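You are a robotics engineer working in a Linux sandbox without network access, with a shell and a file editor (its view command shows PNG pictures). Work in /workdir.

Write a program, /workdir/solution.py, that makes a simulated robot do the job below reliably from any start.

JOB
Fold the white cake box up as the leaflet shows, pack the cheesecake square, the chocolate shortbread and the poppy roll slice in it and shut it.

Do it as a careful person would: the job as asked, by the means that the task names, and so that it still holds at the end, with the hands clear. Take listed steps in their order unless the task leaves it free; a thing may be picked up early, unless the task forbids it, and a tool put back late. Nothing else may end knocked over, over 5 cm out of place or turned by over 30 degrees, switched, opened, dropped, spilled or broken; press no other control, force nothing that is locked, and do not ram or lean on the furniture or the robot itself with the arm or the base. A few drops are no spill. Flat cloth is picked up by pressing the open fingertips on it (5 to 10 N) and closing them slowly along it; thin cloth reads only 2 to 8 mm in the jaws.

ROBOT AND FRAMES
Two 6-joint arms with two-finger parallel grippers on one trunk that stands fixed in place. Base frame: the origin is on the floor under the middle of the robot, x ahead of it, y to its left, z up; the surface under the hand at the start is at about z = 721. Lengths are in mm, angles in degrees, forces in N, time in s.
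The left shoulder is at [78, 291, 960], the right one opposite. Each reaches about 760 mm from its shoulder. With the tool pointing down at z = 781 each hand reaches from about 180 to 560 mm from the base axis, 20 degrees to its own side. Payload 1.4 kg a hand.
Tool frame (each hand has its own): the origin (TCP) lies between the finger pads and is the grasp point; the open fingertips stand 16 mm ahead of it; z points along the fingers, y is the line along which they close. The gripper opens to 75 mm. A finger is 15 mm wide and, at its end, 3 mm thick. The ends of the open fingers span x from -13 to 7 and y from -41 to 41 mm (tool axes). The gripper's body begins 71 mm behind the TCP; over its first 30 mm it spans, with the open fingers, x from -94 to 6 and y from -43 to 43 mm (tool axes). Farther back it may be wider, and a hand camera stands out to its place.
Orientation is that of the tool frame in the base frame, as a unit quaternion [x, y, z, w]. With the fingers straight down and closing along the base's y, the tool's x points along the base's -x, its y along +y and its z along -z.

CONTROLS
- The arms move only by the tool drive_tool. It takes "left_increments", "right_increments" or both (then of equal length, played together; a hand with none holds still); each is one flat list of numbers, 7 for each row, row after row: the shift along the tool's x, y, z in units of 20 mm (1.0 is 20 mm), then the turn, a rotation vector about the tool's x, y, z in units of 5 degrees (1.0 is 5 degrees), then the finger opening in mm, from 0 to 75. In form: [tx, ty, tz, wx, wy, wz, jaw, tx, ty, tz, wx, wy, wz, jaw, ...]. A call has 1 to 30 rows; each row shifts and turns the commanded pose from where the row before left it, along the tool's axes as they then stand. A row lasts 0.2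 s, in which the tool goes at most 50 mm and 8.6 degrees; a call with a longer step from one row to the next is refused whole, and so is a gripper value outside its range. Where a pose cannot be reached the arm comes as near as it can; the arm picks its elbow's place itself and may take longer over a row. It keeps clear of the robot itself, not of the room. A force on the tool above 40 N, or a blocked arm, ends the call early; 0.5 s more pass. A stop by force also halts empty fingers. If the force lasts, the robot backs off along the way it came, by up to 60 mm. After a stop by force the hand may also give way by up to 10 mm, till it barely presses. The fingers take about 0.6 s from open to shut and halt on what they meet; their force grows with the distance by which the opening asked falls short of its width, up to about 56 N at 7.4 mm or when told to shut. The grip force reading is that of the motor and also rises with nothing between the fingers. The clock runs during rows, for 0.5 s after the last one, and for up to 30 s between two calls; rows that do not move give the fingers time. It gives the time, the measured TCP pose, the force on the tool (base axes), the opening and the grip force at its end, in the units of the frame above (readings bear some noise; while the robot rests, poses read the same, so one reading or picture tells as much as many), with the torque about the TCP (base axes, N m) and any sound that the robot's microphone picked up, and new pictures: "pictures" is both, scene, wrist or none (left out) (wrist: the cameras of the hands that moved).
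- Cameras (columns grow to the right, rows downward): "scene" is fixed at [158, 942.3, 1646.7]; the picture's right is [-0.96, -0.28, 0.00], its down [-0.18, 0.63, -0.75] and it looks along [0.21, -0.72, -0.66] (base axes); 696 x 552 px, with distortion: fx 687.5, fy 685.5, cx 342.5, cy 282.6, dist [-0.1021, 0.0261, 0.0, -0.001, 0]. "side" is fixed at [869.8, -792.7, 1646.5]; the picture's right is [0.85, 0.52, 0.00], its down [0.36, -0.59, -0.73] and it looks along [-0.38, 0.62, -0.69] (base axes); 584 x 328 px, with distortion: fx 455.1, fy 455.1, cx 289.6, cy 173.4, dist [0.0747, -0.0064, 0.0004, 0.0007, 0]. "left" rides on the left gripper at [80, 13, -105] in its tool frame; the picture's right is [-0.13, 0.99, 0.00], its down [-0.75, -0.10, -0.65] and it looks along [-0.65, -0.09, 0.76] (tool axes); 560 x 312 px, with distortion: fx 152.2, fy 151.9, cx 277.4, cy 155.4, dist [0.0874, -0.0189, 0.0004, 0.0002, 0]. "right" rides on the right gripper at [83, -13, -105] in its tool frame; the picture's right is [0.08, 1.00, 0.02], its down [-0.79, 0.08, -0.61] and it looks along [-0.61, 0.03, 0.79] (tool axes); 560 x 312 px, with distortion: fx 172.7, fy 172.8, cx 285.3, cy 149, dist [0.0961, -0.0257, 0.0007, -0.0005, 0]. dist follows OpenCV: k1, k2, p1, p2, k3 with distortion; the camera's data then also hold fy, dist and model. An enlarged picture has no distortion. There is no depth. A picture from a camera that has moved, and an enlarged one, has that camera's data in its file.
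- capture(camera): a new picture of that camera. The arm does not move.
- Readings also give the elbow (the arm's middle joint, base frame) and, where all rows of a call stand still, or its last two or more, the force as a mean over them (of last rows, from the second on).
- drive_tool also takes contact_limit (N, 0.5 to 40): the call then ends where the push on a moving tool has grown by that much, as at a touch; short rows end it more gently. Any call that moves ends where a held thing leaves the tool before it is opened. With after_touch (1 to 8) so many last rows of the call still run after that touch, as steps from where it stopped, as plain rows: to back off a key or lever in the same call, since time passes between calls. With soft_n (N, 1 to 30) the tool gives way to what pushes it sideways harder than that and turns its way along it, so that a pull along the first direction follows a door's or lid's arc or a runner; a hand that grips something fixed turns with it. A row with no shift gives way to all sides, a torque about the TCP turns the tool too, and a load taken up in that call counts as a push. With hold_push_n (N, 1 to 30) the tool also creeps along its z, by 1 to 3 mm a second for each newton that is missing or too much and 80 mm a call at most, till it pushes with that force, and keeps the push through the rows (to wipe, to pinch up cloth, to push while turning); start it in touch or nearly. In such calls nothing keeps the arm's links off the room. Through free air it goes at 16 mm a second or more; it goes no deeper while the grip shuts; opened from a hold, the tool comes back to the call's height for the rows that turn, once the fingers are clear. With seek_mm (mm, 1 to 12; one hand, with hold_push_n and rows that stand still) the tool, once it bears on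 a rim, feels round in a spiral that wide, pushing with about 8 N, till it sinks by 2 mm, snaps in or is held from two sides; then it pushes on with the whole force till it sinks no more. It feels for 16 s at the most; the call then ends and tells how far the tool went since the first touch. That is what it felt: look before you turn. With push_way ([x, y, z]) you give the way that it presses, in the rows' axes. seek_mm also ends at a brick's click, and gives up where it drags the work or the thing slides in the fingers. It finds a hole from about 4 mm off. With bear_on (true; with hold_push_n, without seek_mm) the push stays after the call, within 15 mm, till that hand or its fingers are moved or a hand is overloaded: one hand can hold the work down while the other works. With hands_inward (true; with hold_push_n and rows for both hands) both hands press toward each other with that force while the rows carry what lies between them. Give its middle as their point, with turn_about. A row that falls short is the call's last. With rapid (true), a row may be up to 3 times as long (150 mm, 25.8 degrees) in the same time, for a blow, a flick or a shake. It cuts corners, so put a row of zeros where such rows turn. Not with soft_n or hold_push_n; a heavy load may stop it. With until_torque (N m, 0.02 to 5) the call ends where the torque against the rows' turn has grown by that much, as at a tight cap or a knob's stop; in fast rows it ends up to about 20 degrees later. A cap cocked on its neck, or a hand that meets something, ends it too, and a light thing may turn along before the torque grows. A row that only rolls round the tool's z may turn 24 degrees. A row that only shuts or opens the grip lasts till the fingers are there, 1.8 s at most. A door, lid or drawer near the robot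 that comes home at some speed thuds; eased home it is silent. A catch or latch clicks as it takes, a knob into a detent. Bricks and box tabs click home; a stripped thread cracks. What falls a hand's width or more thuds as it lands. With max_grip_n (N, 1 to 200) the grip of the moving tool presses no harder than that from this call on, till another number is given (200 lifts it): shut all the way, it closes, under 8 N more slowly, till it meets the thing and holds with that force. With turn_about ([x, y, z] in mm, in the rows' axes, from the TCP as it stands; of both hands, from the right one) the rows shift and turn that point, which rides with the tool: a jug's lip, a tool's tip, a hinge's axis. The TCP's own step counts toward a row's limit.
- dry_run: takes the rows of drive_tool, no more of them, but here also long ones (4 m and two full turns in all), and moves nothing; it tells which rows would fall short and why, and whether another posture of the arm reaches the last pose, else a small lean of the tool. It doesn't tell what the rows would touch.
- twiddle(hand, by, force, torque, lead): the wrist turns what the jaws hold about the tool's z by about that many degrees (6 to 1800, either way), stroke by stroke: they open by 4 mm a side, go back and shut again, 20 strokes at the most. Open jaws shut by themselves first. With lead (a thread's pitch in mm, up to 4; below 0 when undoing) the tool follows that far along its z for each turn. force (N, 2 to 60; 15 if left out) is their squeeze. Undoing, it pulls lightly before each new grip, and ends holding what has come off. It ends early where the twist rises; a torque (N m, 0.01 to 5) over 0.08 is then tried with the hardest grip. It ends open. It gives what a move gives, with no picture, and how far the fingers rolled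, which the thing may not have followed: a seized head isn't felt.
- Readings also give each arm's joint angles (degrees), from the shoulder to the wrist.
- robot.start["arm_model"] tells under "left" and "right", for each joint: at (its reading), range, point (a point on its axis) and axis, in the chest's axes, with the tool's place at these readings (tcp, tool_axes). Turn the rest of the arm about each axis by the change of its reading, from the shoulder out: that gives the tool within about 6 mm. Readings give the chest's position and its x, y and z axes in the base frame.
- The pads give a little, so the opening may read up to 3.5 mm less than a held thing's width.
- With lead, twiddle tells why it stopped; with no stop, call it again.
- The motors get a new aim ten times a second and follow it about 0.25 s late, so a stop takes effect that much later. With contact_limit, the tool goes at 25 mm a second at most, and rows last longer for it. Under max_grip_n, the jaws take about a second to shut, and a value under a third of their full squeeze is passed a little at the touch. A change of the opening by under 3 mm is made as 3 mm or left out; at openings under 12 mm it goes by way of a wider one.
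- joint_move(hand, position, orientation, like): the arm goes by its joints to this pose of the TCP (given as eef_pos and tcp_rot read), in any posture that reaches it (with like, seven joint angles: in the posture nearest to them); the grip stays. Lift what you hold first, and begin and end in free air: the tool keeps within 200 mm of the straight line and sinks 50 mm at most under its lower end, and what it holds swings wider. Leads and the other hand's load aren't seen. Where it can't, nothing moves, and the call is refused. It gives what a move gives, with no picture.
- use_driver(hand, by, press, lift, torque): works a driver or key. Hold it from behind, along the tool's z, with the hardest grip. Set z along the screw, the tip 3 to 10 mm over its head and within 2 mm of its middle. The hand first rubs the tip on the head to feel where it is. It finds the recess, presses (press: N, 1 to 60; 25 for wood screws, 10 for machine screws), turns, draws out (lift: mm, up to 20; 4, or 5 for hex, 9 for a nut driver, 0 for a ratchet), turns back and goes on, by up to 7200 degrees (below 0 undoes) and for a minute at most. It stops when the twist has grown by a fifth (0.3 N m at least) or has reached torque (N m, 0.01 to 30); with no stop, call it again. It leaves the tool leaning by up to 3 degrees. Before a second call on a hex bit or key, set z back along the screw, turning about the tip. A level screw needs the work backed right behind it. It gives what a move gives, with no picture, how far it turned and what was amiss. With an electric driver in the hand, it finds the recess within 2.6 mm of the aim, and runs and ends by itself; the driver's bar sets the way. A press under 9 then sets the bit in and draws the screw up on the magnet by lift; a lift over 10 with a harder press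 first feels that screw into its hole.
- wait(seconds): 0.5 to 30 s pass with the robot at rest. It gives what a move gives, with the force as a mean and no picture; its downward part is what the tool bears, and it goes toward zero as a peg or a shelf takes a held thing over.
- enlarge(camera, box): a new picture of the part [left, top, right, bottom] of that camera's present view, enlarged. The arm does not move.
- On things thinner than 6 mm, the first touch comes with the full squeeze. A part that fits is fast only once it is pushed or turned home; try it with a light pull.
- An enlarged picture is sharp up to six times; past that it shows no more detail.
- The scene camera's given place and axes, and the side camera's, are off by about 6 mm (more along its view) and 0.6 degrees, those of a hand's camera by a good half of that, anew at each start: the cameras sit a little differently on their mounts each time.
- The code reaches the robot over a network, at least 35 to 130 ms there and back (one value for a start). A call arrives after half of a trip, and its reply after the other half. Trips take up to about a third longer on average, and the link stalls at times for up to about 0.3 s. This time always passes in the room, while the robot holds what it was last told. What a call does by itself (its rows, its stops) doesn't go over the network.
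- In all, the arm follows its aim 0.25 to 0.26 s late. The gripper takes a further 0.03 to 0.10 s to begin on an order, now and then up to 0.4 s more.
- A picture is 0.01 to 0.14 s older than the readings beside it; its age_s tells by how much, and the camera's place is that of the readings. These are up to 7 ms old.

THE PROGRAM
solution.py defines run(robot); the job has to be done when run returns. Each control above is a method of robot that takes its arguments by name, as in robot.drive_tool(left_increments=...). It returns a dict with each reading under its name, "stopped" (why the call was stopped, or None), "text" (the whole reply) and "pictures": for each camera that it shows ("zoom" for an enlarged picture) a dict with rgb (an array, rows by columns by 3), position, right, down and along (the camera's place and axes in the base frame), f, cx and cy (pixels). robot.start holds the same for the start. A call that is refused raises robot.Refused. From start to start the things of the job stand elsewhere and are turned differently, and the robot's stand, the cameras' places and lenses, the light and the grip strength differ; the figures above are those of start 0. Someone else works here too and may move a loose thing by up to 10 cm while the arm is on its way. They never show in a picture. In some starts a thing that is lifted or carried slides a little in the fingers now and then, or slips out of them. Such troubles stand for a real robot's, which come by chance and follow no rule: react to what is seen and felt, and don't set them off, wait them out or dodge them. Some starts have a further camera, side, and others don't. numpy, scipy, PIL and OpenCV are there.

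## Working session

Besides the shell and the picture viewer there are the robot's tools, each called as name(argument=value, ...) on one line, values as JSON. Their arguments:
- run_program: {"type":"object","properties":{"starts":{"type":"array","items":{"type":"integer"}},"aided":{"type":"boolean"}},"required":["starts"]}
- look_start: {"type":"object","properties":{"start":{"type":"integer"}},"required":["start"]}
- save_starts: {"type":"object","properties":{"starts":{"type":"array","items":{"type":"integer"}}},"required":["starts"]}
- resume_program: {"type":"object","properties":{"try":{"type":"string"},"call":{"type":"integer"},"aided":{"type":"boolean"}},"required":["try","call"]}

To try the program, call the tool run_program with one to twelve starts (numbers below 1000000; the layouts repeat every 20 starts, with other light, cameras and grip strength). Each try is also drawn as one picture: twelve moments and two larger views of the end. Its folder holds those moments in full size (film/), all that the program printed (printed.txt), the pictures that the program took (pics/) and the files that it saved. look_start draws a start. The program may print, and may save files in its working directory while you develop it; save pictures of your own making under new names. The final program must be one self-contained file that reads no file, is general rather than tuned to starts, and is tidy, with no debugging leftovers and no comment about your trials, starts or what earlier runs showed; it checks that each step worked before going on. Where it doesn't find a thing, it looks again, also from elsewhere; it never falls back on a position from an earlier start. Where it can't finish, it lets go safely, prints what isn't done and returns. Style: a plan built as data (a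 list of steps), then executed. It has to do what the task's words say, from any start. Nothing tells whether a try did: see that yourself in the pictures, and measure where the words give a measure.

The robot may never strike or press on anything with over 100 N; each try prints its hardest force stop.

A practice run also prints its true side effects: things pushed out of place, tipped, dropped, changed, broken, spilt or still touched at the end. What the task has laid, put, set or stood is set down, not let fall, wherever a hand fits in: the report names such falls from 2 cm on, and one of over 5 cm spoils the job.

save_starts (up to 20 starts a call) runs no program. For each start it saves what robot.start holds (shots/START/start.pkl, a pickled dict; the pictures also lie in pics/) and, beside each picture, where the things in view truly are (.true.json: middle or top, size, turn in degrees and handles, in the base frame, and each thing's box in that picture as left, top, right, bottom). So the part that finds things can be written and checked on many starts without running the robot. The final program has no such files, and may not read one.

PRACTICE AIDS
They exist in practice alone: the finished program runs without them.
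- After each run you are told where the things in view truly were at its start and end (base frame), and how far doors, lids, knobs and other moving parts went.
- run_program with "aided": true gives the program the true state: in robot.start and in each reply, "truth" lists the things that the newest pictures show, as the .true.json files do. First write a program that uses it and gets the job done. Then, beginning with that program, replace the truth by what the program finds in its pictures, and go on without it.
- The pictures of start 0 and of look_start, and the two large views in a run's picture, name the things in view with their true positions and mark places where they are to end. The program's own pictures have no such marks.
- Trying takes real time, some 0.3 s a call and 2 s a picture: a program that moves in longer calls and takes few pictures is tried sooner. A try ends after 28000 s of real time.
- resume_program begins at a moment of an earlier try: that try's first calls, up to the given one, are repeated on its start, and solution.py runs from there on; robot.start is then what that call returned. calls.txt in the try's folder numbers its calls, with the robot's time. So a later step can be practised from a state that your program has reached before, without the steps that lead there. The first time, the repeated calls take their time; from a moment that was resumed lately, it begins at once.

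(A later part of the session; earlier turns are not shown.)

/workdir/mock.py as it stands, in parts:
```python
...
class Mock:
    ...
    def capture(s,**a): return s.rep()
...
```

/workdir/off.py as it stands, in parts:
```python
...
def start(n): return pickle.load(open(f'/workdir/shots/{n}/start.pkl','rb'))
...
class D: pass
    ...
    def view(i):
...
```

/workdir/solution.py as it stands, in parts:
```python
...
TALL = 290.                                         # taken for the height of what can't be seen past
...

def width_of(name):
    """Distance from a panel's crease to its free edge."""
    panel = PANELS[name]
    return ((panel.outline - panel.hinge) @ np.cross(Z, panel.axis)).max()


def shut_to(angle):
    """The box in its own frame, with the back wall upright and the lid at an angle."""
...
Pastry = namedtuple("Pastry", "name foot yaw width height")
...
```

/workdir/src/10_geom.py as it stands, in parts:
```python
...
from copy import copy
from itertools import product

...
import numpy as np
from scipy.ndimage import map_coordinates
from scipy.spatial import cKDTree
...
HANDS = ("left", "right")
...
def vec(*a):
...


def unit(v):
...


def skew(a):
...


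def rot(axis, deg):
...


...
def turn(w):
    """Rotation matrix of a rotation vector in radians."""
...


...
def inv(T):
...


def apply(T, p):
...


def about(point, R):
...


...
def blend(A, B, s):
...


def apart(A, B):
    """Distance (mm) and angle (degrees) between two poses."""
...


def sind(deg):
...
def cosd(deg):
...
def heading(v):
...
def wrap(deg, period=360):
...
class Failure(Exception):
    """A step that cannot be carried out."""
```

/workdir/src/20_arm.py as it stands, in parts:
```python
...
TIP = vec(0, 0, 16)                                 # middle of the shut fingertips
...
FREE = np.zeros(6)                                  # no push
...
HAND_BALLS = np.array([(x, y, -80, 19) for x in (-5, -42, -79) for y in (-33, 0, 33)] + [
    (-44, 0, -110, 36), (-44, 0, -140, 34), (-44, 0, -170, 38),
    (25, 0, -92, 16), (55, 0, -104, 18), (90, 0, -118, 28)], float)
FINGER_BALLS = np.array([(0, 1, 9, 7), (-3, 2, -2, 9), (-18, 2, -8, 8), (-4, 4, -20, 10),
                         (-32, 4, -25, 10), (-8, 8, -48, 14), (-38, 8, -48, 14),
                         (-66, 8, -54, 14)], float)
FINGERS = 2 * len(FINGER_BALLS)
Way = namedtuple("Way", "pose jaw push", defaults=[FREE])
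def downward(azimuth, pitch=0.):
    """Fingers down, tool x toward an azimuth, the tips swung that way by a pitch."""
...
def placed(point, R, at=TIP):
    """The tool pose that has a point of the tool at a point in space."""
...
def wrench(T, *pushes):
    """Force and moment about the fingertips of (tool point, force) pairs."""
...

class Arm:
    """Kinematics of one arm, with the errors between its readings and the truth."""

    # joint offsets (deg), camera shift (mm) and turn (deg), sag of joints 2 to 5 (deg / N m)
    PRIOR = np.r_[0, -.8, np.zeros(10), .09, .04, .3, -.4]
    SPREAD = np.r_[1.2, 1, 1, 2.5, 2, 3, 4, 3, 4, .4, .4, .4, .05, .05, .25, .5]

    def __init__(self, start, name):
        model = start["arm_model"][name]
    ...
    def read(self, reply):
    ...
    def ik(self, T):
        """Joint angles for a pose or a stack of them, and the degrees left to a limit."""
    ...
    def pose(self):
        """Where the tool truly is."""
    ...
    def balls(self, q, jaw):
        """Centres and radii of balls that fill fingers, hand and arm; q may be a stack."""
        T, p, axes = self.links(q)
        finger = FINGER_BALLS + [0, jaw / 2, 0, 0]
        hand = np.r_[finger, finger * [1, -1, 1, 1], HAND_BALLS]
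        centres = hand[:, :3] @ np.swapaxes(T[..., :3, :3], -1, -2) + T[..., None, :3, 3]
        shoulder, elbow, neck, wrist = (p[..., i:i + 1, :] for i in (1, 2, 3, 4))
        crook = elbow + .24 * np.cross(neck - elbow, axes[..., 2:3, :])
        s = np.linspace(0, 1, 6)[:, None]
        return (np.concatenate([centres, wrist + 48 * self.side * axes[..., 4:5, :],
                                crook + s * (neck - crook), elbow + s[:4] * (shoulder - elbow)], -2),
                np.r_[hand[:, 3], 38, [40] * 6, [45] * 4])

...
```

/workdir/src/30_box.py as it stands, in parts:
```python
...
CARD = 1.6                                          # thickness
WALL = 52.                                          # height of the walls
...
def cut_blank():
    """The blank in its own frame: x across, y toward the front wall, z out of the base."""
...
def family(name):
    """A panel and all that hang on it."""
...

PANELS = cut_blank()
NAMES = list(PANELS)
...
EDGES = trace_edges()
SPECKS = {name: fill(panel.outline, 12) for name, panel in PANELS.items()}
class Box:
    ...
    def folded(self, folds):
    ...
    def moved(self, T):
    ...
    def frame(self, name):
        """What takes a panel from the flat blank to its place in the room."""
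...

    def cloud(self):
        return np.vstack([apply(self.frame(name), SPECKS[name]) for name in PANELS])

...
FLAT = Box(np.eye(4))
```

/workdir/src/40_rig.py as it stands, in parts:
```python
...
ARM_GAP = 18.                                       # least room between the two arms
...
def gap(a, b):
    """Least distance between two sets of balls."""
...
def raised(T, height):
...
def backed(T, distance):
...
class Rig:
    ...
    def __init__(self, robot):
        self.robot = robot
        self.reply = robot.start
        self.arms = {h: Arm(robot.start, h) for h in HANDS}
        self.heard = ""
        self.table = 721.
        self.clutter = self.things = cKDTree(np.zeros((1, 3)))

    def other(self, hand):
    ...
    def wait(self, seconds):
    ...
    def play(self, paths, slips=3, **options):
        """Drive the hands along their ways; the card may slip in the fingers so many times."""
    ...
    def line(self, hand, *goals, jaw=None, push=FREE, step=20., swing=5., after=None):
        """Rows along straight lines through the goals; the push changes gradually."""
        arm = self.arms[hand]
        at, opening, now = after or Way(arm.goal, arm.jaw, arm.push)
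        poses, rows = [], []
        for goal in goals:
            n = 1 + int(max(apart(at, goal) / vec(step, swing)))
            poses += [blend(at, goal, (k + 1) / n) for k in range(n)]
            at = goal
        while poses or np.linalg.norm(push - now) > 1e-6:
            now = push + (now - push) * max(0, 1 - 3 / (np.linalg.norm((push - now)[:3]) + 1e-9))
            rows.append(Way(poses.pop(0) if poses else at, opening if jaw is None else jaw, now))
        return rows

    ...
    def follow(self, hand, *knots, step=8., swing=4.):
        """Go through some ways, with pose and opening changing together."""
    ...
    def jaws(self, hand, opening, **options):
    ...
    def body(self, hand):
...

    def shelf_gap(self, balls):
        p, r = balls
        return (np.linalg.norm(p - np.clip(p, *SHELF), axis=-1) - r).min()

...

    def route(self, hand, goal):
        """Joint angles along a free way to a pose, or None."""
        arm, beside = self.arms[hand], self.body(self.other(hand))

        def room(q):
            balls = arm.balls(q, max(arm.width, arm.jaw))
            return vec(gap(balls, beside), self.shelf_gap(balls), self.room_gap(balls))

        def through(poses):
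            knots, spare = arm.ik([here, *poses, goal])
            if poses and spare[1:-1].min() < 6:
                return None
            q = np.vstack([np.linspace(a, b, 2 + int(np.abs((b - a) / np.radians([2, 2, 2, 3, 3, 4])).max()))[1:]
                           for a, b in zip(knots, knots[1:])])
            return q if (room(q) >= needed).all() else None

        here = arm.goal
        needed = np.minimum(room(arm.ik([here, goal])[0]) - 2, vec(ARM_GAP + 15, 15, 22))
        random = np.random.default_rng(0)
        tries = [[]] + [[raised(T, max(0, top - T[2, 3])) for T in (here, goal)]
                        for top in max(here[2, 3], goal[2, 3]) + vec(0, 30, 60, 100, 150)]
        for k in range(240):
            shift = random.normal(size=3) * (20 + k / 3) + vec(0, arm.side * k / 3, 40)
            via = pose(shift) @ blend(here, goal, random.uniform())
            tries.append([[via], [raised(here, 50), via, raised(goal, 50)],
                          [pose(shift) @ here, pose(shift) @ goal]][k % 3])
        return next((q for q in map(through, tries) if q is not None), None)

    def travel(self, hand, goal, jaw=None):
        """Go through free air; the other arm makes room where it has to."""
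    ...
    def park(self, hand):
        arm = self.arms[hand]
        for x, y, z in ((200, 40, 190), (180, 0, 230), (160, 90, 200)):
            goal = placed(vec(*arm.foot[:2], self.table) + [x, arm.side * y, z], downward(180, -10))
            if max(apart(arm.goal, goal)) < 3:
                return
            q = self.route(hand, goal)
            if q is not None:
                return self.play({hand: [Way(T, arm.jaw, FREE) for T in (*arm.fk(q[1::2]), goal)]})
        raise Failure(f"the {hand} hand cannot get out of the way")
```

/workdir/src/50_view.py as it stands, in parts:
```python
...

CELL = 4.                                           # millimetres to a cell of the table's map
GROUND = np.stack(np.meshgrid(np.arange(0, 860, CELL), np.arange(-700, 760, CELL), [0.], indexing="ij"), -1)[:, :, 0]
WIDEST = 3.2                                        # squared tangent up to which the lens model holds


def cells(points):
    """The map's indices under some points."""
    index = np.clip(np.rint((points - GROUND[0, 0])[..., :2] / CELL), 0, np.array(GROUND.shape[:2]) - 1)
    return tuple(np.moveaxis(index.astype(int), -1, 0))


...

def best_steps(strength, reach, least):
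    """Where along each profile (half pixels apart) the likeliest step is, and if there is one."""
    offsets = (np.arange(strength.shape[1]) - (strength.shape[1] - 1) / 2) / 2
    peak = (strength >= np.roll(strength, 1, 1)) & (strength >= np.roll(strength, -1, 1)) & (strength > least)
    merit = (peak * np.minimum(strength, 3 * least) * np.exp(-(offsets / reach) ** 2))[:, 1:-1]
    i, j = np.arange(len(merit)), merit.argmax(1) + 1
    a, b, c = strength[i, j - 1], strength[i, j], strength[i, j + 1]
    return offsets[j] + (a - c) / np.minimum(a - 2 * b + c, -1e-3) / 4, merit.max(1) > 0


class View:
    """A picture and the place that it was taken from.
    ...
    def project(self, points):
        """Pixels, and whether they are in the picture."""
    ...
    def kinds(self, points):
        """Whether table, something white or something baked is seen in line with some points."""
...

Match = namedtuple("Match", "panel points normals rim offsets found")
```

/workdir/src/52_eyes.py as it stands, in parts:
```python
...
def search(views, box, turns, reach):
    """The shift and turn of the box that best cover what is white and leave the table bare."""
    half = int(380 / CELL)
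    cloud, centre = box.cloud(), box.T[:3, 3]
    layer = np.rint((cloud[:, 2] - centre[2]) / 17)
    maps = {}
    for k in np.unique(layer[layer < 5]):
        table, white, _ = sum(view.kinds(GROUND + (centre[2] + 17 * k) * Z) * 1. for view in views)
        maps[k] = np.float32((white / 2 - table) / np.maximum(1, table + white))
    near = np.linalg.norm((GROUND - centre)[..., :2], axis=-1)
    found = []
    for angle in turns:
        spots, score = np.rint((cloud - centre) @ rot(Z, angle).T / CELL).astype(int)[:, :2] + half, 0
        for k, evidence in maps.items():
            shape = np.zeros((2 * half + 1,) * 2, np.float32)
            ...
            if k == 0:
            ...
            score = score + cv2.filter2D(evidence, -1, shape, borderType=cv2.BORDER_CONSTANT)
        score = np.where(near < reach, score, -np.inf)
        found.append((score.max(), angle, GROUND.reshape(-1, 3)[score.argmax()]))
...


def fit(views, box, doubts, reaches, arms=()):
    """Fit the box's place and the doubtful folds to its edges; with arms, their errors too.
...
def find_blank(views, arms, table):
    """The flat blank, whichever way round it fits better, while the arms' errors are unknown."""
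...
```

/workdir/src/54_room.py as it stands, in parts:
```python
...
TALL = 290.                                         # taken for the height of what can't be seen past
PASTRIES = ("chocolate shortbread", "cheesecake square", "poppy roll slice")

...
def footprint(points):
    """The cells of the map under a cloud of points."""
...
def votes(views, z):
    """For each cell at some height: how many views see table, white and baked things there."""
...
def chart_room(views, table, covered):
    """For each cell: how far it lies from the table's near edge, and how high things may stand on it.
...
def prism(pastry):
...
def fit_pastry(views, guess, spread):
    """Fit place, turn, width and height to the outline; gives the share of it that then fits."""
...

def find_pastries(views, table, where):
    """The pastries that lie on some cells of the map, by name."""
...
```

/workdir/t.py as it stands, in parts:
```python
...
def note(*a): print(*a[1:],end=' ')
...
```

View /workdir/runs/048_start12/film.png

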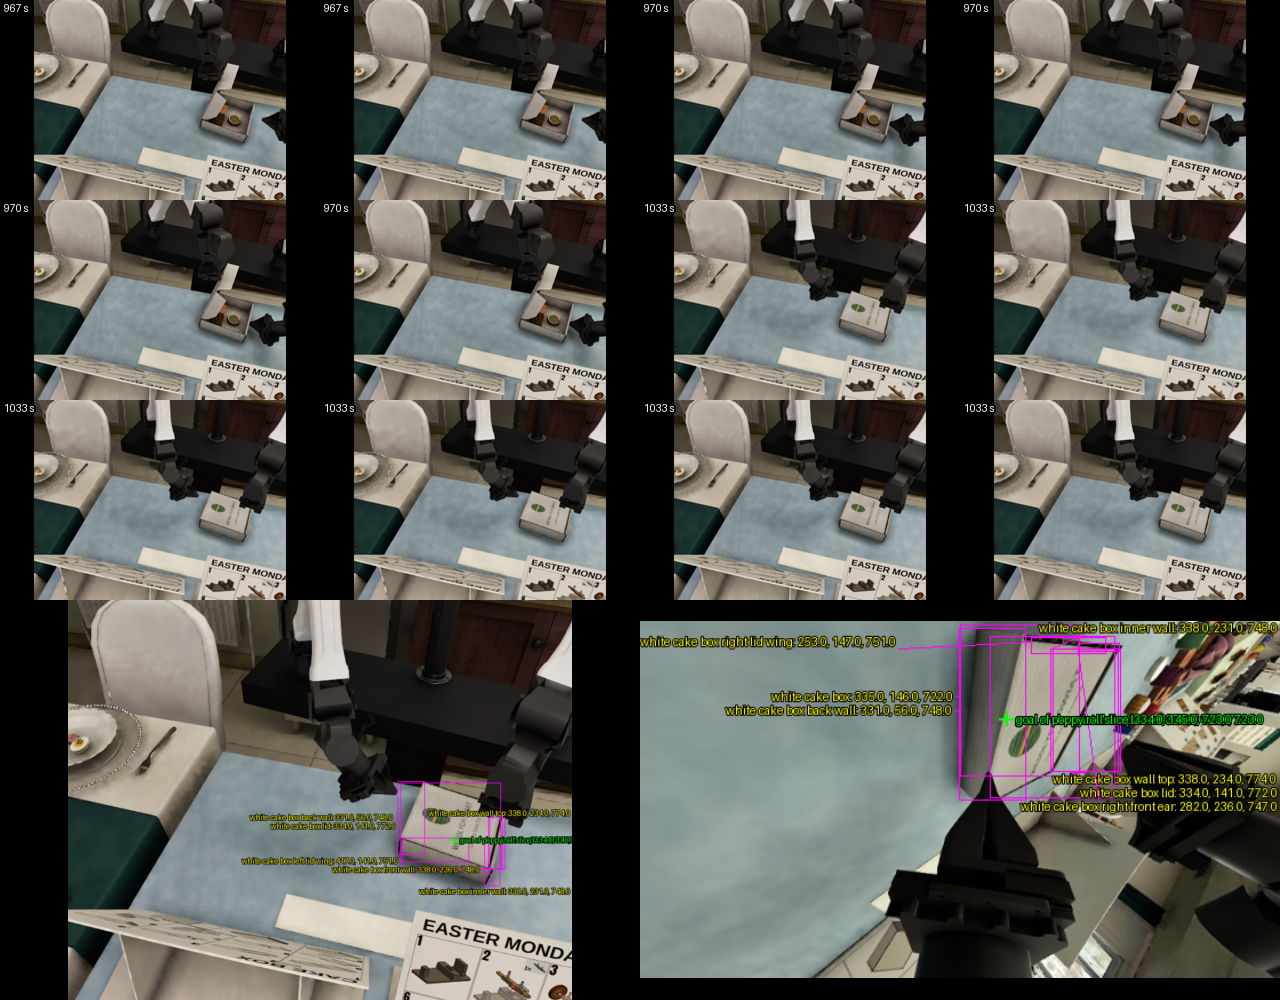

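```bash
cd /workdir && mkdir -p old/src_049 && cp src/*.py old/src_049/ && cat > src/35_room.py <<'EOF'


# ---------------------------------------------------------------- the room

CELL = 4.                                           # millimetres to a cell of the table's map
GROUND = np.stack(np.meshgrid(np.arange(0, 860, CELL), np.arange(-700, 760, CELL), [0.], indexing="ij"), -1)[:, :, 0]
LEVELS = np.arange(0, 400, 8.)
SHELF = vec(-200, -440, 795), vec(165, 440, 925)    # what the hands must leave to the robot's body


def cells(points):
    """The map's indices under some points."""
    index = np.clip(np.rint((points - GROUND[0, 0])[..., :2] / CELL), 0, np.array(GROUND.shape[:2]) - 1)
    return tuple(np.moveaxis(index.astype(int), -1, 0))


def disc(radius):
    return cv2.getStructuringElement(cv2.MORPH_ELLIPSE, (2 * int(radius) + 1,) * 2)


def around(point):
    """Each cell's distance from a point."""
    return np.linalg.norm((GROUND - point)[..., :2], axis=-1)


def from_shelf(points):
    return np.linalg.norm(points - np.clip(points, *SHELF), axis=-1)


class Room:
    """The table's height, each cell's distance from its near edge, and what stands on it."""

    def __init__(self, table, depth=GROUND[..., 0], heights=None):
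        self.table, self.depth = table, depth
        self.distances = np.full((1, 1, 1), 99.) if heights is None else distance_transform_edt(
            LEVELS >= heights[..., None], (CELL, CELL, LEVELS[1]))

    def from_things(self, points):
        index = (points - GROUND[0, 0] - self.table * Z) / (CELL, CELL, LEVELS[1])
        return map_coordinates(self.distances, np.moveaxis(index, -1, 0), order=1, mode="nearest")
EOF
python3 - <<'EOF'
import re
def sub(f,a,b,n=1):
    s=open(f).read(); assert a in s,(f,a); open(f,'w').write(s.replace(a,b) if n==0 else s.replace(a,b,n))
def cut(f,a,b,new=''):
    s=open(f).read(); i=s.index(a); j=s.index(b,i) if b else len(s); open(f,'w').write(s[:i]+new+s[j:])
open('ed.py','w').write('''def sub(f,a,b,n=1):
    f=P(f); s=open(f).read(); assert a in s,(f,a); assert n==0 or s.count(a)==1,(f,a,s.count(a)); open(f,'w').write(s.replace(a,b))
def cut(f,a,b,new=''):
    f=P(f); s=open(f).read(); i=s.index(a); j=s.index(b,i) if b else len(s); open(f,'w').write(s[:i]+new+s[j:])
def P(f):
    import glob
    return glob.glob(f'/workdir/src/{f}_*.py')[0] if isinstance(f,int) else f
''')
exec(open('ed.py').read())
sub(10,'from scipy.ndimage import map_coordinates','from scipy.ndimage import distance_transform_edt, map_coordinates')
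sub(10,'from itertools import product','from functools import partial\nfrom itertools import product')
cut(50,'CELL = 4.','WIDEST')
cut(50,'def cells(','def best_steps(')
sub(50,'\n\nMatch = namedtuple("Match", "panel points normals rim offsets found")\n','')
sub(50,'lens model holds\n','lens model holds\n\nMatch = namedtuple("Match", "panel points normals rim offsets found")\n')
sub(52,'near = np.linalg.norm((GROUND - centre)[..., :2], axis=-1)\n    found = []','found = []')
sub(52,'np.where(near < reach','np.where(around(centre) < reach')
cut(40,'SHELF = ','\n\ndef gap')
sub(40,'''        self.table = 721.
        self.clutter = self.things = cKDTree(np.zeros((1, 3)))''','''        self.room = Room(721.)
        self.clutter = cKDTree(np.zeros((1, 3)))''')
cut(40,'    def shelf_gap','    def route','''    def gaps(self, hand, q, jaw):
        """An arm's distance from the other arm, from the robot's body and from all else."""
        p, r = self.arms[hand].balls(q, jaw)
        free = np.min([p[..., 2] - self.room.table, self.room.from_things(p),
                       self.clutter.query(p, distance_upper_bound=100)[0]], 0)
        return vec(gap((p, r), self.body(self.other(hand))), (from_shelf(p) - r).min(), (free - r).min())

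''')
cut(40,'        arm, beside = self.arms[hand], self.body','        def through','''        arm = self.arms[hand]
        room = partial(self.gaps, hand, jaw=max(arm.width, arm.jaw))

''')
sub(40,'self.table) + [x, arm.side * y, z], downward(180, -10))','self.room.table) + [x, arm.side * y, z], downward(180 - 25 * arm.side, -10))')
cut(20,'        finger = FINGER_BALLS + [0, jaw','        shoulder, elbow, neck','''        centres, radii = hand_balls(T, jaw)
''')
sub(20,'np.r_[hand[:, 3], 38','np.r_[radii, 38')
sub(20,'class Arm:','''def hand_balls(T, jaw):
    """Centres and radii of balls that fill the fingers and the hand; T may be a stack."""
    finger = FINGER_BALLS + [0, jaw / 2, 0, 0]
    balls = np.r_[finger, finger * [1, -1, 1, 1], HAND_BALLS]
    return balls[:, :3] @ np.swapaxes(T[..., :3, :3], -1, -2) + T[..., None, :3, 3], balls[:, 3]


class Arm:''')
cut(54,'def find_pastries',None,'''def find_pastries(views, table, where, names):
    """Those of some pastries that lie on certain cells of the map."""
    blue, white, baked = votes(views, table + 12)
    evidence = np.float32(where & (baked > 1.5 * (blue + white)))
    evidence, found = cv2.filter2D(evidence, -1, np.float32(disc(6) / disc(6).sum())), []
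    while evidence.max() > .55 and len(found) < 12:
        foot = GROUND.reshape(-1, 3)[cv2.blur(evidence, (3, 3)).argmax()] + (table + 1) * Z
        evidence[around(foot) < 46] = 0
        near = sorted((view for view in views if view.kinds(foot[None] + 12 * Z)[2]),
                      key=lambda view: np.linalg.norm(view.T[:3, 3] - foot))[:8]
        pastry, share = max((fit_pastry(near, Pastry(foot, yaw, 51., 21., corners), (15, 15, 25, 3, 2))
                             for yaw, corners in ((0, 20), (0, 4), (30, 4), (60, 4))), key=lambda f: f[1])
        top = pastry.foot + pastry.height * Z + np.mgrid[-15:16:6, -15:16:6, :1].reshape(3, -1).T
        if share > .65:
            found.append((share, np.median([view.read(top)[0][:, 0] for view in near]), pastry))
    distinct = []
    for _, light, pastry in sorted(found, key=lambda f: -f[0]):
        if all(np.linalg.norm(pastry.foot - other.foot) > 40 for _, other in distinct):
            distinct.append((light, pastry))
    named = {}
    for corners in set(PASTRIES.values()):
        alike = [name for name in PASTRIES if name in names and PASTRIES[name] == corners]
        shaped = [f for f in distinct if f[1].corners == corners][:len(alike)]
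        named.update(zip(alike, (pastry for _, pastry in sorted(shaped, key=lambda f: -f[0]))))
    return named
''')
sub(54,'PASTRIES = ("chocolate shortbread", "cheesecake square", "poppy roll slice")','PASTRIES = {"cheesecake square": 4, "chocolate shortbread": 4, "poppy roll slice": 20}     # corners; the paler first')
EOF
cat > src/56_look.py <<'EOF'


# ---------------------------------------------------------------- looking

class Eyes:
    """Keeps track of the box and of what stands round it."""

    def __init__(self, rig):
        self.rig, self.box, self.pastries, self.heights = rig, None, {}, None
        self.views = [View(picture, rig.room.table, rig.arms.get(camera))
                      for camera, picture in rig.robot.start["pictures"].items()]

    def snap(self, camera):
        reply = self.rig.robot.capture(camera=camera)
        return View(reply["pictures"][camera], self.rig.room.table, self.rig.arms.get(camera))

    def believe(self, box):
        self.box, self.rig.clutter = box, cKDTree(box.cloud())

    def overview(self):
        """Pictures of the whole table from both hands."""
        rig, views = self.rig, []
        for hand in sorted(HANDS, key=lambda h: rig.arms[h].side * rig.arms[h].goal[1, 3]):
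            arm = rig.arms[hand]
            rig.park(rig.other(hand))
            rig.travel(hand, placed([290, 70 * arm.side, rig.room.table + 215], downward(180, 8)), 75)
            views.append(self.snap(hand))
            rig.park(hand)
            views.append(self.snap(hand))
        return views

    def chart(self):
        """Map the table and find the pastries in the pictures of the flat blank."""
        table = self.box.T[2, 3] - CARD / 2
        depth, self.heights = chart_room(self.views, table, footprint(self.box.cloud()))
        self.rig.room = Room(table, depth)
        self.pastries = find_pastries(self.views, table, (depth > 0) & (self.heights < TALL), PASTRIES)
        for pastry in self.pastries.values():
            self.heights = np.minimum(self.heights, np.where(around(pastry.foot) < 46, 8, TALL))
        self.furnish()

    def furnish(self):
        """Tell the arms what stands on the table."""
        heights, room = np.float32(self.heights), self.rig.room
        for pastry in self.pastries.values():
            outline = np.transpose(cells(prism(pastry)[:pastry.corners])[::-1])
            heights = cv2.fillPoly(heights.copy(), [np.int32(outline)], pastry.height + 6)
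        self.rig.room = Room(room.table, room.depth, heights)

    def stances(self, hand, count):
        """Postures from which pictures of the blank tell most about an arm's errors."""
        rig, arm, random = self.rig, self.rig.arms[hand], np.random.default_rng(1)
        probe, choices = copy(next(view for view in self.views if view.arm is arm)), []
        outline = apply(self.box.T, EDGES.point[EDGES.cut])
        for _ in range(3000):
            tip = self.box.at("base", *random.uniform([-140, -350, 65], [140, 200, 170]))
            T = placed(tip, turn(random.uniform(-.65, .65, 3) * [1, 1, 0]) @ downward(random.uniform(0, 360)))
            q, spare = arm.ik(T)
            if spare < 12 or len(choices) >= 12 * count:
                continue
            probe.posture, probe.T = (q, 0., FREE), T @ probe.mount
            pixels, seen = probe.project(outline)
            if np.mean(seen & (pixels[:, 1] < probe.c[1] + 10)) > .4 and (rig.gaps(hand, q, 75) > (45, 25, 45)).all():
                sway = probe.sway()
                sway = np.r_[sway[:3] - skew(tip) @ sway[3:], 300 * sway[3:]]
                choices.append((T, q, np.c_[sway, np.eye(6)[:, :3], np.r_[np.cross(Z, tip), 300 * Z] / 57]))
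        doubt, chosen = np.diag(np.r_[Arm.SPREAD, 5, 5, 5, .5] ** 2), []
        for _ in range(min(count, len(choices))):
            gains = [np.linalg.det(np.eye(6) + J @ doubt @ J.T) for _, _, J in choices]
            chosen.append(choices.pop(int(np.argmax(gains))))
            J = chosen[-1][2]
            doubt = np.linalg.inv(np.linalg.inv(doubt) + J.T @ J)
        while chosen:
            yield chosen.pop(int(np.argmin([np.abs(q - arm.q).sum() for _, q, _ in chosen])))[0]

    def survey(self):
        """Find the flat blank, and learn the arms' errors from its known outline."""
        rig, arms = self.rig, list(self.rig.arms.values())
        self.views += self.overview()
        self.believe(find_blank(self.views, arms, rig.room.table))
        self.chart()
        for hand in HANDS:
            for T in self.stances(hand, 10):
                if rig.route(hand, T) is not None:
                    rig.travel(hand, T)
                    self.views.append(self.snap(hand))
            rig.park(hand)
        self.believe(fit(self.views, self.box, {}, (12, 8, 5, 3, 2, 2), arms)[0])
        self.chart()

    def look(self, expected=None):
        views = [self.snap(hand) for hand in HANDS]
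        self.believe(self.box.folded(expected or {}))
        return views
EOF
cat > src/58_hands.py <<'EOF'


# ---------------------------------------------------------------- handling the box

HEEL = -6.                                          # tool x of the fingertip's blunt corner
SCANT, AMPLE, PLENTY = 3., 9., 20.                  # merits: degrees or millimetres to spare
HANDY = vec(370, 0, 0), vec(0, -130, 0)             # the handiest place, and the box's point for it

Option = namedtuple("Option", "hand poses jaw detail")      # the hand comes in by the first pose


def by_merit(entry):
    return entry[0]


class Handler:
    """Chooses hands and postures, holds the box and moves it to where the work can be done."""

    def __init__(self, rig, eyes):
        self.rig, self.eyes = rig, eyes

    @property
    def box(self):
        return self.eyes.box

    def ranked(self, options, shift, least):
        """The options that can be carried out after a shift as (merit, option, balls), the best first."""
        room, found = self.rig.room, []
        for hand, arm in self.rig.arms.items():
            own = [(i, option) for i, option in enumerate(options) if option.hand == hand]
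            if not own:
                continue
            size = max(len(option.poses) for _, option in own)
            q, spare = arm.ik(shift @ np.array([np.resize(option.poses, (size, 4, 4)) for _, option in own]))
            reached = np.flatnonzero(spare.min(1) > least)
            p, r = arm.balls(q[reached], own[0][1].jaw)
            over = p[..., 2] - r - room.table
            over[..., :FINGERS] = np.where(over < 4, room.depth[cells(p)], PLENTY)[..., :FINGERS]
            free = np.min([over, from_shelf(p) - r, 5 + (room.from_things(p) - r) / 2], 0).min((1, 2))
            for k, merit, centres in zip(reached, np.minimum(free, spare[reached].min(1)), p):
                found.append((min(merit, PLENTY) - 1e-4 * own[k][0], own[k][1], (centres, r)))
        return sorted((f for f in found if f[0] > least), key=by_merit, reverse=True)

    def choose(self, lists, origin, T, least):
        """The best merit with the box at T, and an option of each list for it.

        One hand does the first list's part and the other hand all the rest."""
        rankings, best = [], (least, None)
        for options in lists:
            rankings.append(self.ranked(options, T @ inv(origin), least))
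            if not rankings[-1]:
                return best
        for merit, lead, balls in rankings[0][:25]:
            chosen = [lead]
            for ranking in rankings[1:]:
                partner = best[0], None
                for worth, option, others in ranking:
                    if min(merit, worth) <= partner[0]:
                        break
                    if option.hand != lead.hand:
                        worth = min(merit, worth, 5 + (gap(balls, others) - ARM_GAP) / 2)
                        partner = max(partner, (worth, option), key=by_merit)
                merit = partner[0]
                chosen.append(partner[1])
            best = max(best, (merit, chosen), key=by_merit)
        return best

    def places(self):
        """Free places on the table to which the box can go straight, the handiest first."""
        room, here, random = self.rig.room, self.box.T, np.random.default_rng(2)
        shape = apply(inv(here), self.box.folded({"back wall": 0}).cloud()[::3])
        base = PANELS["base"].outline * .8

        def room_at(T):
            points = apply(T, shape)
            return vec(room.from_things(points).min(), points[:, 0].min(), room.depth[cells(apply(T, base))].min())

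        def touching(T):
            return (room.from_things(apply(T, shape)) < 2).sum()

        yaw = heading(here[:3, 0])
        steps = random.normal(size=(2500, 3)) * np.linspace(.1, 1.3, 2500)[:, None]
        for x, y, turned in steps[np.argsort(np.linalg.norm(steps, axis=1))] * (50, 70, 16):
            R = rot(Z, yaw - wrap(yaw, 180) + turned)
            T = placed(HANDY[0] + [x, y, here[2, 3]], R, HANDY[1])
            if (room_at(T) > (8, 150, 0)).all() and all(touching(blend(here, T, s)) <= touching(here)
                                                        for s in np.linspace(.15, .85, 6)):
                yield T

    def arrange(self, rate):
        """Move the box till rate(place, least) finds ample room for some work; gives its choice."""
        for tries_left in (3, 2, 1, 0):
            merit, choice = rate(self.box.T, SCANT)
            if merit >= AMPLE or not tries_left:
                break
            places, move, least = list(self.places()), None, merit + 1.5 * bool(choice)
            for k in np.unique(np.int32(np.linspace(0, 1, 100) ** 2 * (len(places) - 1)))[:len(places)]:
                worth, way = rate(places[k], least)
                mover = way and self.mover(places[k])
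                if mover:
                    move, least = mover, worth
                    if worth > AMPLE + 3:
                        break
            if not move:
                break
            note("move box", merit, least)
            move()
            self.eyes.look()
        if not choice:
            raise Failure("there is no room for it")
        note("merit", merit)
        return choice

    def approach(self, chosen, origin):
        """Bring the hands to their first poses and look; gives the options for where the box then is."""
        rig, before = self.rig, self.box.T
        if len(chosen) == 1:
            rig.park(rig.other(chosen[0].hand))
        for hand, poses, jaw, _ in chosen[1::-1]:
            rig.travel(hand, before @ inv(origin) @ poses[0], jaw)
        self.eyes.look()
        if (apart(before, self.box.T) > vec(15, 5)).any():
            raise Failure("the box has moved")
        return [option._replace(poses=self.box.T @ inv(origin) @ np.array(option.poses)) for option in chosen]

    def prepare(self, *lists):
        """Get box and hands ready for an option of each list."""
        origin = self.box.T
        chosen = self.arrange(partial(self.choose, [list(options) for options in lists], origin))
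        note("chosen", [(o.hand, o.detail) for o in chosen])
        return self.approach(chosen, origin)

    def clear(self, options, margin, but=()):
        """The options that keep the hand away from the panels that stand up."""
        cloud = self.box.cloud([name for name in NAMES if name not in but])
        standing = cKDTree(np.r_[cloud[cloud[:, 2] > self.rig.room.table + 12], np.zeros((1, 3))])
        for option in options:
            p, r = hand_balls(np.array(option.poses), option.jaw)
            if (standing.query(p, distance_upper_bound=60)[0] - r).min() > margin:
                yield option

    def holds(self, spots, jaw=50, height=75, but=()):
        """Ways to press the open fingertips on one of some flat spots of the box."""
        return self.clear((Option(hand, [raised(T, height), T], jaw, (y, azimuth, pitch))
                           for y, hand, pitch, azimuth in product(spots, HANDS, (-15, 0, -30, -45, 15), range(0, 360, 20))
                           for T in [self.box.T @ placed([0, y, CARD / 2], downward(azimuth, pitch),
                                                         (HEEL * np.sign(pitch), 0, 16))]), 8, but)

    def hold(self, option, force):
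        hand, (_, T, *_), *_ = option
        self.rig.move(hand, raised(T, 12), raised(T, 4), raised(T, -2))
        self.rig.move(hand, T, push=wrench(T, (TIP, -force * Z)))

    def let_go(self, hand):
        T = self.rig.arms[hand].goal
        self.rig.move(hand, T)
        self.rig.move(hand, raised(T, 8), raised(T, 75))

    def edge_frame(self, name, along, way, pitch):
        """A frame (x outward, z up) on a crease that lies on the table, and a tool's turn across it.

        Along is the place on the panel's straight edge, from -1 to 1."""
        panel = PANELS[name]
        out = np.cross(Z, panel.axis)
        a, b = (p for p in panel.outline if (p - panel.hinge) @ out > width_of(name) - .1)
        spot = (a + b) / 2 + along * (b - a) / 2 - width_of(name) * out
        return self.box.T @ pose(spot, rot(Z, heading(out))), downward(90 * way, pitch)

    def handles(self, names, leans, lift, places=(0, .55, -.55)):
        """Ways to take a standing wall from above, lift the box by it and lean it as given."""
        for name, pitch, along, hand, way in product(names, (0, -15, 15, -30, -42), places, HANDS, (1, -1)):
            H, R = self.edge_frame(name, along, way, pitch)
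            out = WALL * cosd(min(90, self.box.folds[name] + leans[0])) / 2
            frames = [H @ pose(np.zeros(3), rot(Y, lean)) for lean in leans]
            held = [F @ placed([0, 0, 18], R) for F in frames]
            yield Option(hand, [*(frames[0] @ placed([out, 0, z], R) for z in (73, 18)), *held, raised(held[0], lift)],
                         44, (name, pitch, along, way))

    def seize(self, option):
        hand, (_, first, T, *_), jaw, _ = option
        self.rig.move(hand, first, step=14)
        self.rig.play({hand: [Way(blend(first, T, s), jaw * (1 - s)) for s in (.3, .6, 1, 1, 1)]})

    def release(self, option):
        hand, (above, first, *_), jaw, _ = option
        T = self.rig.arms[hand].goal
        self.rig.move(hand, T)
        self.rig.play({hand: [Way(blend(T, first, s), jaw * s) for s in (.3, .6, 1, 1)]})
        self.rig.move(hand, above)

    def mover(self, target):
        """A way to get the box to a place: by a wall if one stands, else under the fingertips."""
        walls = [name for name in ("front wall", "near side", "far side") if self.box.folds[name] > 80]
        if walls:
            options = self.handles(walls[:1] if "front wall" in walls else walls, [0], 3)
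        else:
            options = self.holds((-50, 0, -115, 50, -200), 75)
        shift = target @ inv(self.box.T)
        options = [o._replace(poses=[*o.poses, *(shift @ T for T in o.poses)]) for o in options]
        found = self.ranked(options, np.eye(4), SCANT)
        return found and partial(self.carry if walls else self.slide, found[0][1])

    def slide(self, planned):
        option, = self.approach([planned], self.box.T)
        T = planned.poses[3]
        self.hold(option, 7)
        self.rig.move(option.hand, T, step=10, swing=2,
                      push=wrench(T, (TIP, 2.5 * unit(T[:3, 3] - option.poses[1][:3, 3]) - 7 * Z)))
        self.eyes.believe(self.box.moved(T @ inv(option.poses[1]) @ self.box.T))
        self.let_go(option.hand)

    def carry(self, planned):
        target = planned.poses[4] @ inv(planned.poses[0]) @ self.box.T
        option, = self.approach([planned], self.box.T)
        self.seize(option)
        self.rig.move(option.hand, option.poses[3], planned.poses[7], planned.poses[6], step=10, swing=2)
        self.eyes.believe(self.box.moved(target))
        self.release(option._replace(poses=planned.poses[4:]))
EOF
cat > src/60_fold.py <<'EOF'


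# ---------------------------------------------------------------- folding

PRESS = 16.                                         # newtons that pin the card down
CREASE_TIME = 5.                                    # seconds for a held fold to take its set
LENGTHWISE = list(product((180, 0), (0, -15, 15, -30, 30)))     # azimuths and pitches with the jaws along the box


def rest_after(angle):
    """The angle to which a crease springs back."""
    return max(0., .64 * (angle - 13))


def shut_to(angle):
    """The box in its own frame, with the back wall upright and the lid at an angle."""
    return FLAT.folded({"back wall": 90, "lid": angle})


def lengthwise(ways, jaw):
    """Options for the lists of ways that a function gives for an azimuth and a pitch."""
    for detail in LENGTHWISE:
        poses = [way.pose for part in ways(*detail) for way in part]
        yield from (Option(hand, poses, jaw, detail) for hand in HANDS)


class Folder(Handler):
    """The moves that fold the box. Each gives the folds that it expects to have made."""

    def across(self, name, stances, jaw, pitches=(20, 14, 27, 9)):
        """Bring a hand over a crease that lies on the table, with its jaws across it.

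        Gives the hand, the crease's frame, the tool's turn in it, and the outer fingertip by the opening."""
        options = [Option(hand, [H @ placed(p, rot(-Y, tilt) @ R) for p, tilt in stances], jaw, (along, way, pitch))
                   for pitch, along, way in product(pitches, (0, .35, -.35, .7, -.7), (1, -1))
                   for H, R in [self.edge_frame(name, along, way, pitch)] for hand in HANDS]
        (hand, _, _, (along, way, pitch)), = self.prepare(self.clear(options, 0, family(name) + ["lid"]))
        return hand, *self.edge_frame(name, along, way, pitch), lambda jaw: vec(HEEL * np.sign(pitch), way * jaw / 2, 16)

    def prise(self, name):
        """Lift a lying panel: one fingertip pins the card down, the other pad rolls the edge up."""
        rig, length = self.rig, width_of(name)
        roll = 24 if self.box.folds[name] < 4 else 40
        hand, H, R, finger = self.across(name, (((length - 27, 0, 68), -5), ((length - 27, 0, 2), -5),
                                                ((length - 42, 0, 25), 40)), 73)
        arm, fold = rig.arms[hand], self.box.folds[name]
        reach, height = length * cosd(fold), length * sind(fold)

        def stance(point, tilt, at):
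            return H @ placed(point, rot(-Y, tilt) @ R, at)

        outer, inner, inward = finger(73), finger(-73), -H[:3, 0]
        rig.move(hand, stance([reach + 9, 0, 12], -5, outer))
        rig.move(hand, stance([reach + 9, 0, -2], -5, outer), step=5)
        goal = reach - 3
        for _ in range(4):
            T = stance([goal, 0, -2], -5, outer)
            rig.move(hand, T, step=3, push=wrench(T, (outer, inward - Z)))
            short = apply(inv(H) @ arm.pose, outer)[0] - (reach - 2)
            if short < 0:
                break
            goal -= short + 2
        T = stance(apply(inv(H) @ arm.pose, outer) * [1, 1, 0] - 2 * Z, -1.2, outer)
        rig.move(hand, T, swing=2, push=wrench(T, (outer, inward - 2 * Z)))
        rig.move(hand, T, push=wrench(T, (outer, inward - 2 * Z), (inner, -PRESS * Z)))
        rig.jaws(hand, 67)
        pin = apply(inv(H) @ arm.pose, finger(-arm.width)) * [1, 1, 0]
        behind, ways, top = arm.width - reach, [], fold
        for angle in np.arange(fold + 4, 100, 4):
            edge = vec(behind + length * cosd(angle), length * sind(angle))
            width = np.sqrt(edge @ edge - height ** 2)
            tilt = heading(edge) - heading((width, height))
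            if tilt <= roll:
                T, top = stance(pin, tilt - 1.2, finger(-width)), angle
                ways.append(Way(T, min(67, width - 2), wrench(T, (finger(-width), -PRESS * Z))))
        rig.play({hand: ways})
        rig.wait(2)
        T = stance(pin, 5, finger(-75))
        rig.play({hand: ways[::-2] + rig.line(hand, T, jaw=75, after=ways[0])})
        rig.move(hand, raised(T, 8), raised(T, 65))
        return {name: rest_after(top)}

    def stand(self, name, angle):
        """Gather a half-raised panel into the jaws and crease it well past upright."""
        rig, heel = self.rig, vec(HEEL, 0, 16)
        wide = min(75, WALL * cosd(self.box.folds[name]) + 30)
        hand, H, R, _ = self.across(name, (((.36 * wide, 0, 77), 0), ((.36 * wide, 0, 6), 0), ((0, 0, 26), angle - 90)), wide)

        def astride(width, height):
            return H @ placed([.36 * width, 0, height], R, heel)

        rig.move(hand, astride(wide, 15), astride(wide, 4))
        rig.play({hand: [Way(astride(w, 4), w) for w in (*np.linspace(wide, 0, 12), 0, 0)]})
        T = H @ about(np.zeros(3), rot(-Y, angle - 90)) @ inv(H) @ astride(
            0, max(3, apply(inv(H) @ rig.arms[hand].pose, heel)[2]))
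        rig.move(hand, T, swing=4, push=wrench(T, (TIP, -3 * Z)))
        rig.wait(2)
        rig.move(hand, astride(0, 5))
        rig.play({hand: [Way(astride(w, 6), w) for w in (15, 30, 45)]})
        rig.move(hand, astride(45, 75))
        return {name: rest_after(angle - 4)}

    def overfold(self, name, force, angle):
        """Lean a standing panel in by its top and press it over, so that it springs back to upright."""
        rig, reach = self.rig, width_of(name) - 13
        hand, H, R, finger = self.across(name, (((12, 0, 80), 0), ((12, 0, 38), 0), ((-25, 0, 30), 40), ((-38, 0, 14), 40)),
                                         40, (0, 12, -12, 24, -24))
        fold = self.box.folds[name]

        def on(bend, width, push=0., outer=True):
            at = finger(outer * width)
            T = H @ placed([reach * cosd(bend), 0, reach * sind(bend)], rot(-Y, np.clip(bend - 90, 0, 40)) @ R, at)
            return Way(T, width, wrench(T, (at, -push * Z)))

        rig.move(hand, on(fold, 40, outer=False).pose, step=12)
        rig.follow(hand, on(fold + 8, 0), on(fold + 8, 0), on(95, 0), on(110, 0, 1), on(130, 0, 4), swing=6)
        rig.follow(hand, on(134, 14, 6), on(134, 14, 6))
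        rig.follow(hand, on(142, 14, force), on(angle, 14, force), step=3)
        rig.wait(CREASE_TIME)
        last = on(90, 36, outer=False)
        rig.follow(hand, on(136, 14, 6), on(130, 0, 4), on(130, 0, 4), on(110, 0, 1), on(92, 0), last, swing=7)
        rig.move(hand, raised(last.pose, 40))
        return {name: rest_after(angle - 1)}

    def pinches(self, name, grasps, legs, flip):
        """Ways to hold a panel by its faces while the box goes through some legs of shapes.

        A grasp is a point of the panel and the direction in which the fingers point there.
        With a lead, the closing jaws gather the panel into a later shape of the first leg."""
        frames = [shape.frame(name) for leg in legs for shape in leg]
        for lead, (point, direction), hand in product((0, 2, 4), grasps, HANDS):
            z = vec(cosd(direction), sind(direction), 0)
            arc = [F @ placed([*point, 0], np.c_[np.cross(flip * Z, z), flip * Z, z]) for F in frames[lead:]]
            first = placed(legs[0][0].at(name, *point), arc[0][:3, :3], (0, -flip * min(12, 4 * lead), 16))
            yield Option(hand, [backed(first, 55), first, *arc], 56, (len(legs[0]) - lead, direction, flip, lead))

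    def ear(self, name):
        """Pinch an ear and bend it far in, while the other hand holds the box down."""
        rig, (g, end) = self.rig, np.sign(PANELS[name].hinge[:2])
        keen, legs, point = g * end, self.box.legs({name: 160}, {name: 96}), (121 * g, 131 * end)
        work, hold = self.prepare(
            (option for flip, leans in ((keen, (0, 15, -12)), (-keen, (15, 6, 25)))
             for option in self.pinches(name, [(point, 90 + 90 * g + keen * lean) for lean in leans], legs, flip)),
            self.holds((-60, -115, -180) if end > 0 else (50, -220, -290)))
        hand, (_, first, *arc), _, (farthest, *_) = work
        self.hold(hold, 12)
        rig.move(hand, first, step=12)
        rig.follow(hand, *[Way(arc[0], 0)] * 3)
        rig.move(hand, *arc[1:farthest], swing=7)
        rig.wait(CREASE_TIME)
        rig.move(hand, *arc[farthest:], swing=7)
        rig.jaws(hand, 36)
        rig.move(hand, backed(arc[-1], 55))
        self.let_go(hold.hand)
        return {name: 90}

    def front(self):
        """Raise the front wall, roll the inner wall over the ears and squeeze its tabs home."""
        rig = self.rig

        def bent(*angles):
            return FLAT.folded(dict(zip(family("front wall"), angles)))

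        def ways(azimuth, pitch):
            def way(point, tilt, width, up=0.):
                at = (HEEL * np.sign(pitch), cosd(azimuth) * width / 2, 16 - up)
                return Way(self.box.T @ placed(point, rot(-X, tilt) @ downward(azimuth, pitch), at), width)

            def rolled(top, inner, height, clear):
                shape = bent(90, top, inner)
                point = shape.at("inner wall", 0, 183, -1)
                span = shape.at("front wall", 0, 89.6 + height, -1 - clear) - point
                return way(point, np.clip(-heading(span[1:]), 0, 38), np.linalg.norm(span))

            under = [way([0, 210, z], 40, 0) for z in (60, 12, 2)]
            up = [way(bent(*a).at("inner wall", 0, 194, -4), 40, 0, 15) for a in ((5, 2, 2), (15, 7, 7), (30, 10, 10))]
            up += [way(bent(*a).at("inner wall", 0, 182, -3), 40, width) for a, width in (((56, 8, 8), 30), ((80, 7, 7), 56))]
            return under, up, [rolled(*knot) for knot in ((40, 13, 44, 4), (75, 13, 34, 4), (92, 28, 24, 3), (92, 55, 20, 2))]

        work, hold = self.prepare(lengthwise(ways, 30),
                                  self.handles(("near side", "far side"), (3, -2), 35, (0, .45, -.45, .8, -.8)))
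        hand, (under, up, roll) = work.hand, ways(*work.detail)
        _, _, leaning, upright, lifted = hold.poses
        down = wrench(leaning, (TIP, -15 * Z))
        self.seize(hold)
        rig.follow(hand, *under, step=20)
        rig.move(hold.hand, lifted, step=10)
        rig.follow(hand, up[0])
        rig.follow(hold.hand, Way(leaning, 0))
        rig.move(hold.hand, leaning, push=down)
        rig.follow(hand, *up[1:])
        rig.move(hold.hand, upright, push=down)
        rig.follow(hand, *roll, step=5, swing=3)
        self.latch(hand, downward(*work.detail), HEEL * np.sign(work.detail[1]))
        self.release(hold)
        return dict.fromkeys(family("front wall"), 90 if "click" in rig.heard else 50)

    def latch(self, hand, R, corner):
        """Squeeze the tabs along the base, then slide the inner wall down till they click."""
        rig, arm = self.rig, self.rig.arms[hand]

        def astride(height, width, jaw=None):
            return Way(self.box.T @ placed([0, 90.5 - width / 2, height], R, (corner, 0, 16)), width if jaw is None else jaw)

        rig.heard = ""
        for height, rise in ((12, 6), (8, 12), (5, 18)):
            rig.follow(hand, astride(height, 22))
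            rig.follow(hand, astride(height + rise / 2, 12), *[astride(height + rise, 7, 0)] * 3)
            if arm.width < 8.5:
                rig.jaws(hand, 0, max_grip_n=8)
                T = astride(5, 7).pose
                rig.move(hand, T, push=wrench(T, (TIP, -13 * Z)))
                rig.move(hand, T)
            rig.play({hand: [astride(8, 22)] * 3}, max_grip_n=200)
            if "click" in rig.heard:
                break
        rig.move(hand, astride(75, 22).pose)

    def leaning(self, azimuth, pitch, point, tilt, force=(0, 0, 0)):
        """The shut fingertips at a point of the box, with the hand leaning toward the box's back."""
        T = self.box.T @ placed(point, rot(X, tilt) @ downward(azimuth, pitch), (HEEL * np.sign(pitch), 0, 16))
        return Way(T, 0, wrench(T, (TIP, self.box.T[:3, :3] @ force)))

    def under_lid(self, reach, *detail):
        """Ways that take the fingertips under the lid, and ways that push it upright."""
        return ([self.leaning(*detail, [0, -reach - y, z], 45) for y, z in ((62, 85), (42, 14), (0, 10))],
                [self.leaning(*detail, FLAT.folded({"back wall": a, "lid": 12}).at("lid", 0, -reach, -4),
                              np.clip(95 - a, 20, 45)) for a in range(10, 91, 10)])

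    def tippers(self):
        return self.handles(["front wall"], (0, 12), 3)

    def hoist(self, hand, hold, under, up):
        """Tip the box so that a finger gets under the lid, and push lid and back wall upright."""
        rig, (_, _, level, tipped, _) = self.rig, hold.poses
        self.seize(hold)
        rig.follow(hand, under[1], step=20)
        rig.move(hold.hand, tipped, swing=3)
        rig.follow(hand, under[2], up[0], step=15)
        rig.move(hold.hand, level, swing=3, push=wrench(level, (TIP, -6 * Z)))
        rig.follow(hand, *up[1:], step=20)
        rig.wait(CREASE_TIME)
        self.release(hold)

    def raise_back(self):
        """Crease the back wall by standing it upright with the lid."""
        def ways(*detail):
            return *self.under_lid(333, *detail), [
                self.leaning(*detail, FLAT.folded({"back wall": a}).at("lid", 0, -333, -4), np.clip(95 - a, 20, 45))
                for a in (85, 70, 55, 40, 28)]

        work, hold = self.prepare(lengthwise(ways, 0), self.tippers())
        under, up, down = ways(*work.detail)
        self.hoist(work.hand, hold, under, up)
        self.rig.follow(work.hand, *down, step=20)
        self.rig.move(work.hand, backed(down[-1].pose, 50))
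        return {"back wall": 27, "lid": 0}

    def lay_lid(self):
        """Lay the lid back on the table, where its wings and flap can be creased."""
        option, = self.prepare(self.holds([-215], height=170, but=family("back wall")))
        self.hold(option, 4)
        self.rig.wait(CREASE_TIME)
        self.let_go(option.hand)
        return {"back wall": 3, "lid": 0}

    def shut(self):
        """One hand brings the lid over; the other bends the flap in behind the front wall."""
        rig = self.rig

        def pushing(*detail):
            over = [self.leaning(*detail, shut_to(lid).at("lid", 0, -141.6 - s, -1), tilt,
                                 90 / s * vec(0, cosd(lid), -sind(lid)))
                    for lid, s, tilt in ((22, 130, 22), (34, 110, 27), (46, 90, 33), (56, 78, 39), (68, 70, 44))]
            brace = [self.leaning(*detail, [0, y, z], 44) for y, z in ((-35, 98), (-108, 70), (-105, 40), (-92, 40))]
            return *self.under_lid(293, *detail), over, brace

        def blocking(*detail):
            return [[self.leaning(*detail, [0, y, z], -52) for y, z in ((145, 70), (110, 22), (94, 22))]]

        def tucking(azimuth, pitch):
            def astride(lid, ahead, below, lift=0, force=0):
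                back = shut_to(lid).at("lid", 0, -282, -1)
                span = shut_to(lid).at("lid", 0, -313.6) + [0, ahead, -below] - back
                width = np.linalg.norm(span)
                T = self.box.T @ placed(back + lift * Z, rot(X, heading(span[1:])) @ downward(azimuth, pitch),
                                        (HEEL * np.sign(pitch), cosd(azimuth) * width / 2, 16))
                return Way(T, width, wrench(T, (TIP, -force * self.box.T[:3, 1])))

            return ([astride(*knot) for knot in ((66, 42, 22, 50), (66, 42, 22), (69, 25, 22))],
                    [astride(*knot) for knot in ((69, -3, 22, 0, 1.5), (78, -4, 21, 0, 1.5), (82, 2, 5), (84, -10, 0), (90, -10, 0))])

        work, hold, block, tuck = self.prepare(lengthwise(pushing, 0), self.tippers(),
                                               lengthwise(blocking, 0), lengthwise(tucking, 60))
        rear, (under, up, over, brace) = work.hand, pushing(*work.detail)
        fore, (against,), (straddle, inward) = hold.hand, blocking(*block.detail), tucking(*tuck.detail)
        self.hoist(rear, hold, under, up)
        self.eyes.believe(self.box.folded({"back wall": 90, "lid": 12}))
        rig.travel(fore, against[0].pose, 0)
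        rig.follow(fore, *against[1:], step=15)
        rig.follow(rear, *over)
        rig.move(fore, against[1].pose, against[0].pose)
        self.eyes.believe(self.box.folded({"lid": 67}))
        rig.travel(fore, straddle[0].pose, straddle[0].jaw)
        rig.follow(fore, *straddle[1:])
        rig.follow(rear, *brace)
        for way in inward:
            rig.follow(fore, way, step=5)
        rig.wait(2 * CREASE_TIME)
        self.let_go(fore)
        rig.move(rear, backed(brace[-1].pose, 70))
        return {"back wall": 89, "lid": 91, "flap": 88}
EOF
python3 - <<'EOF'
exec(open('/workdir/ed.py').read())
sub(30,'''    def cloud(self):
        return np.vstack([apply(self.frame(name), SPECKS[name]) for name in PANELS])''','''    def cloud(self, names=NAMES):
        return np.vstack([apply(self.frame(name), SPECKS[name]) for name in names])''')
sub(30,'''PANELS = cut_blank()''','''def width_of(name):
    """Distance from a panel's crease to its free edge."""
    panel = PANELS[name]
    return ((panel.outline - panel.hinge) @ np.cross(Z, panel.axis)).max()


PANELS = cut_blank()''')
EOF
```

```text
(no output)
```

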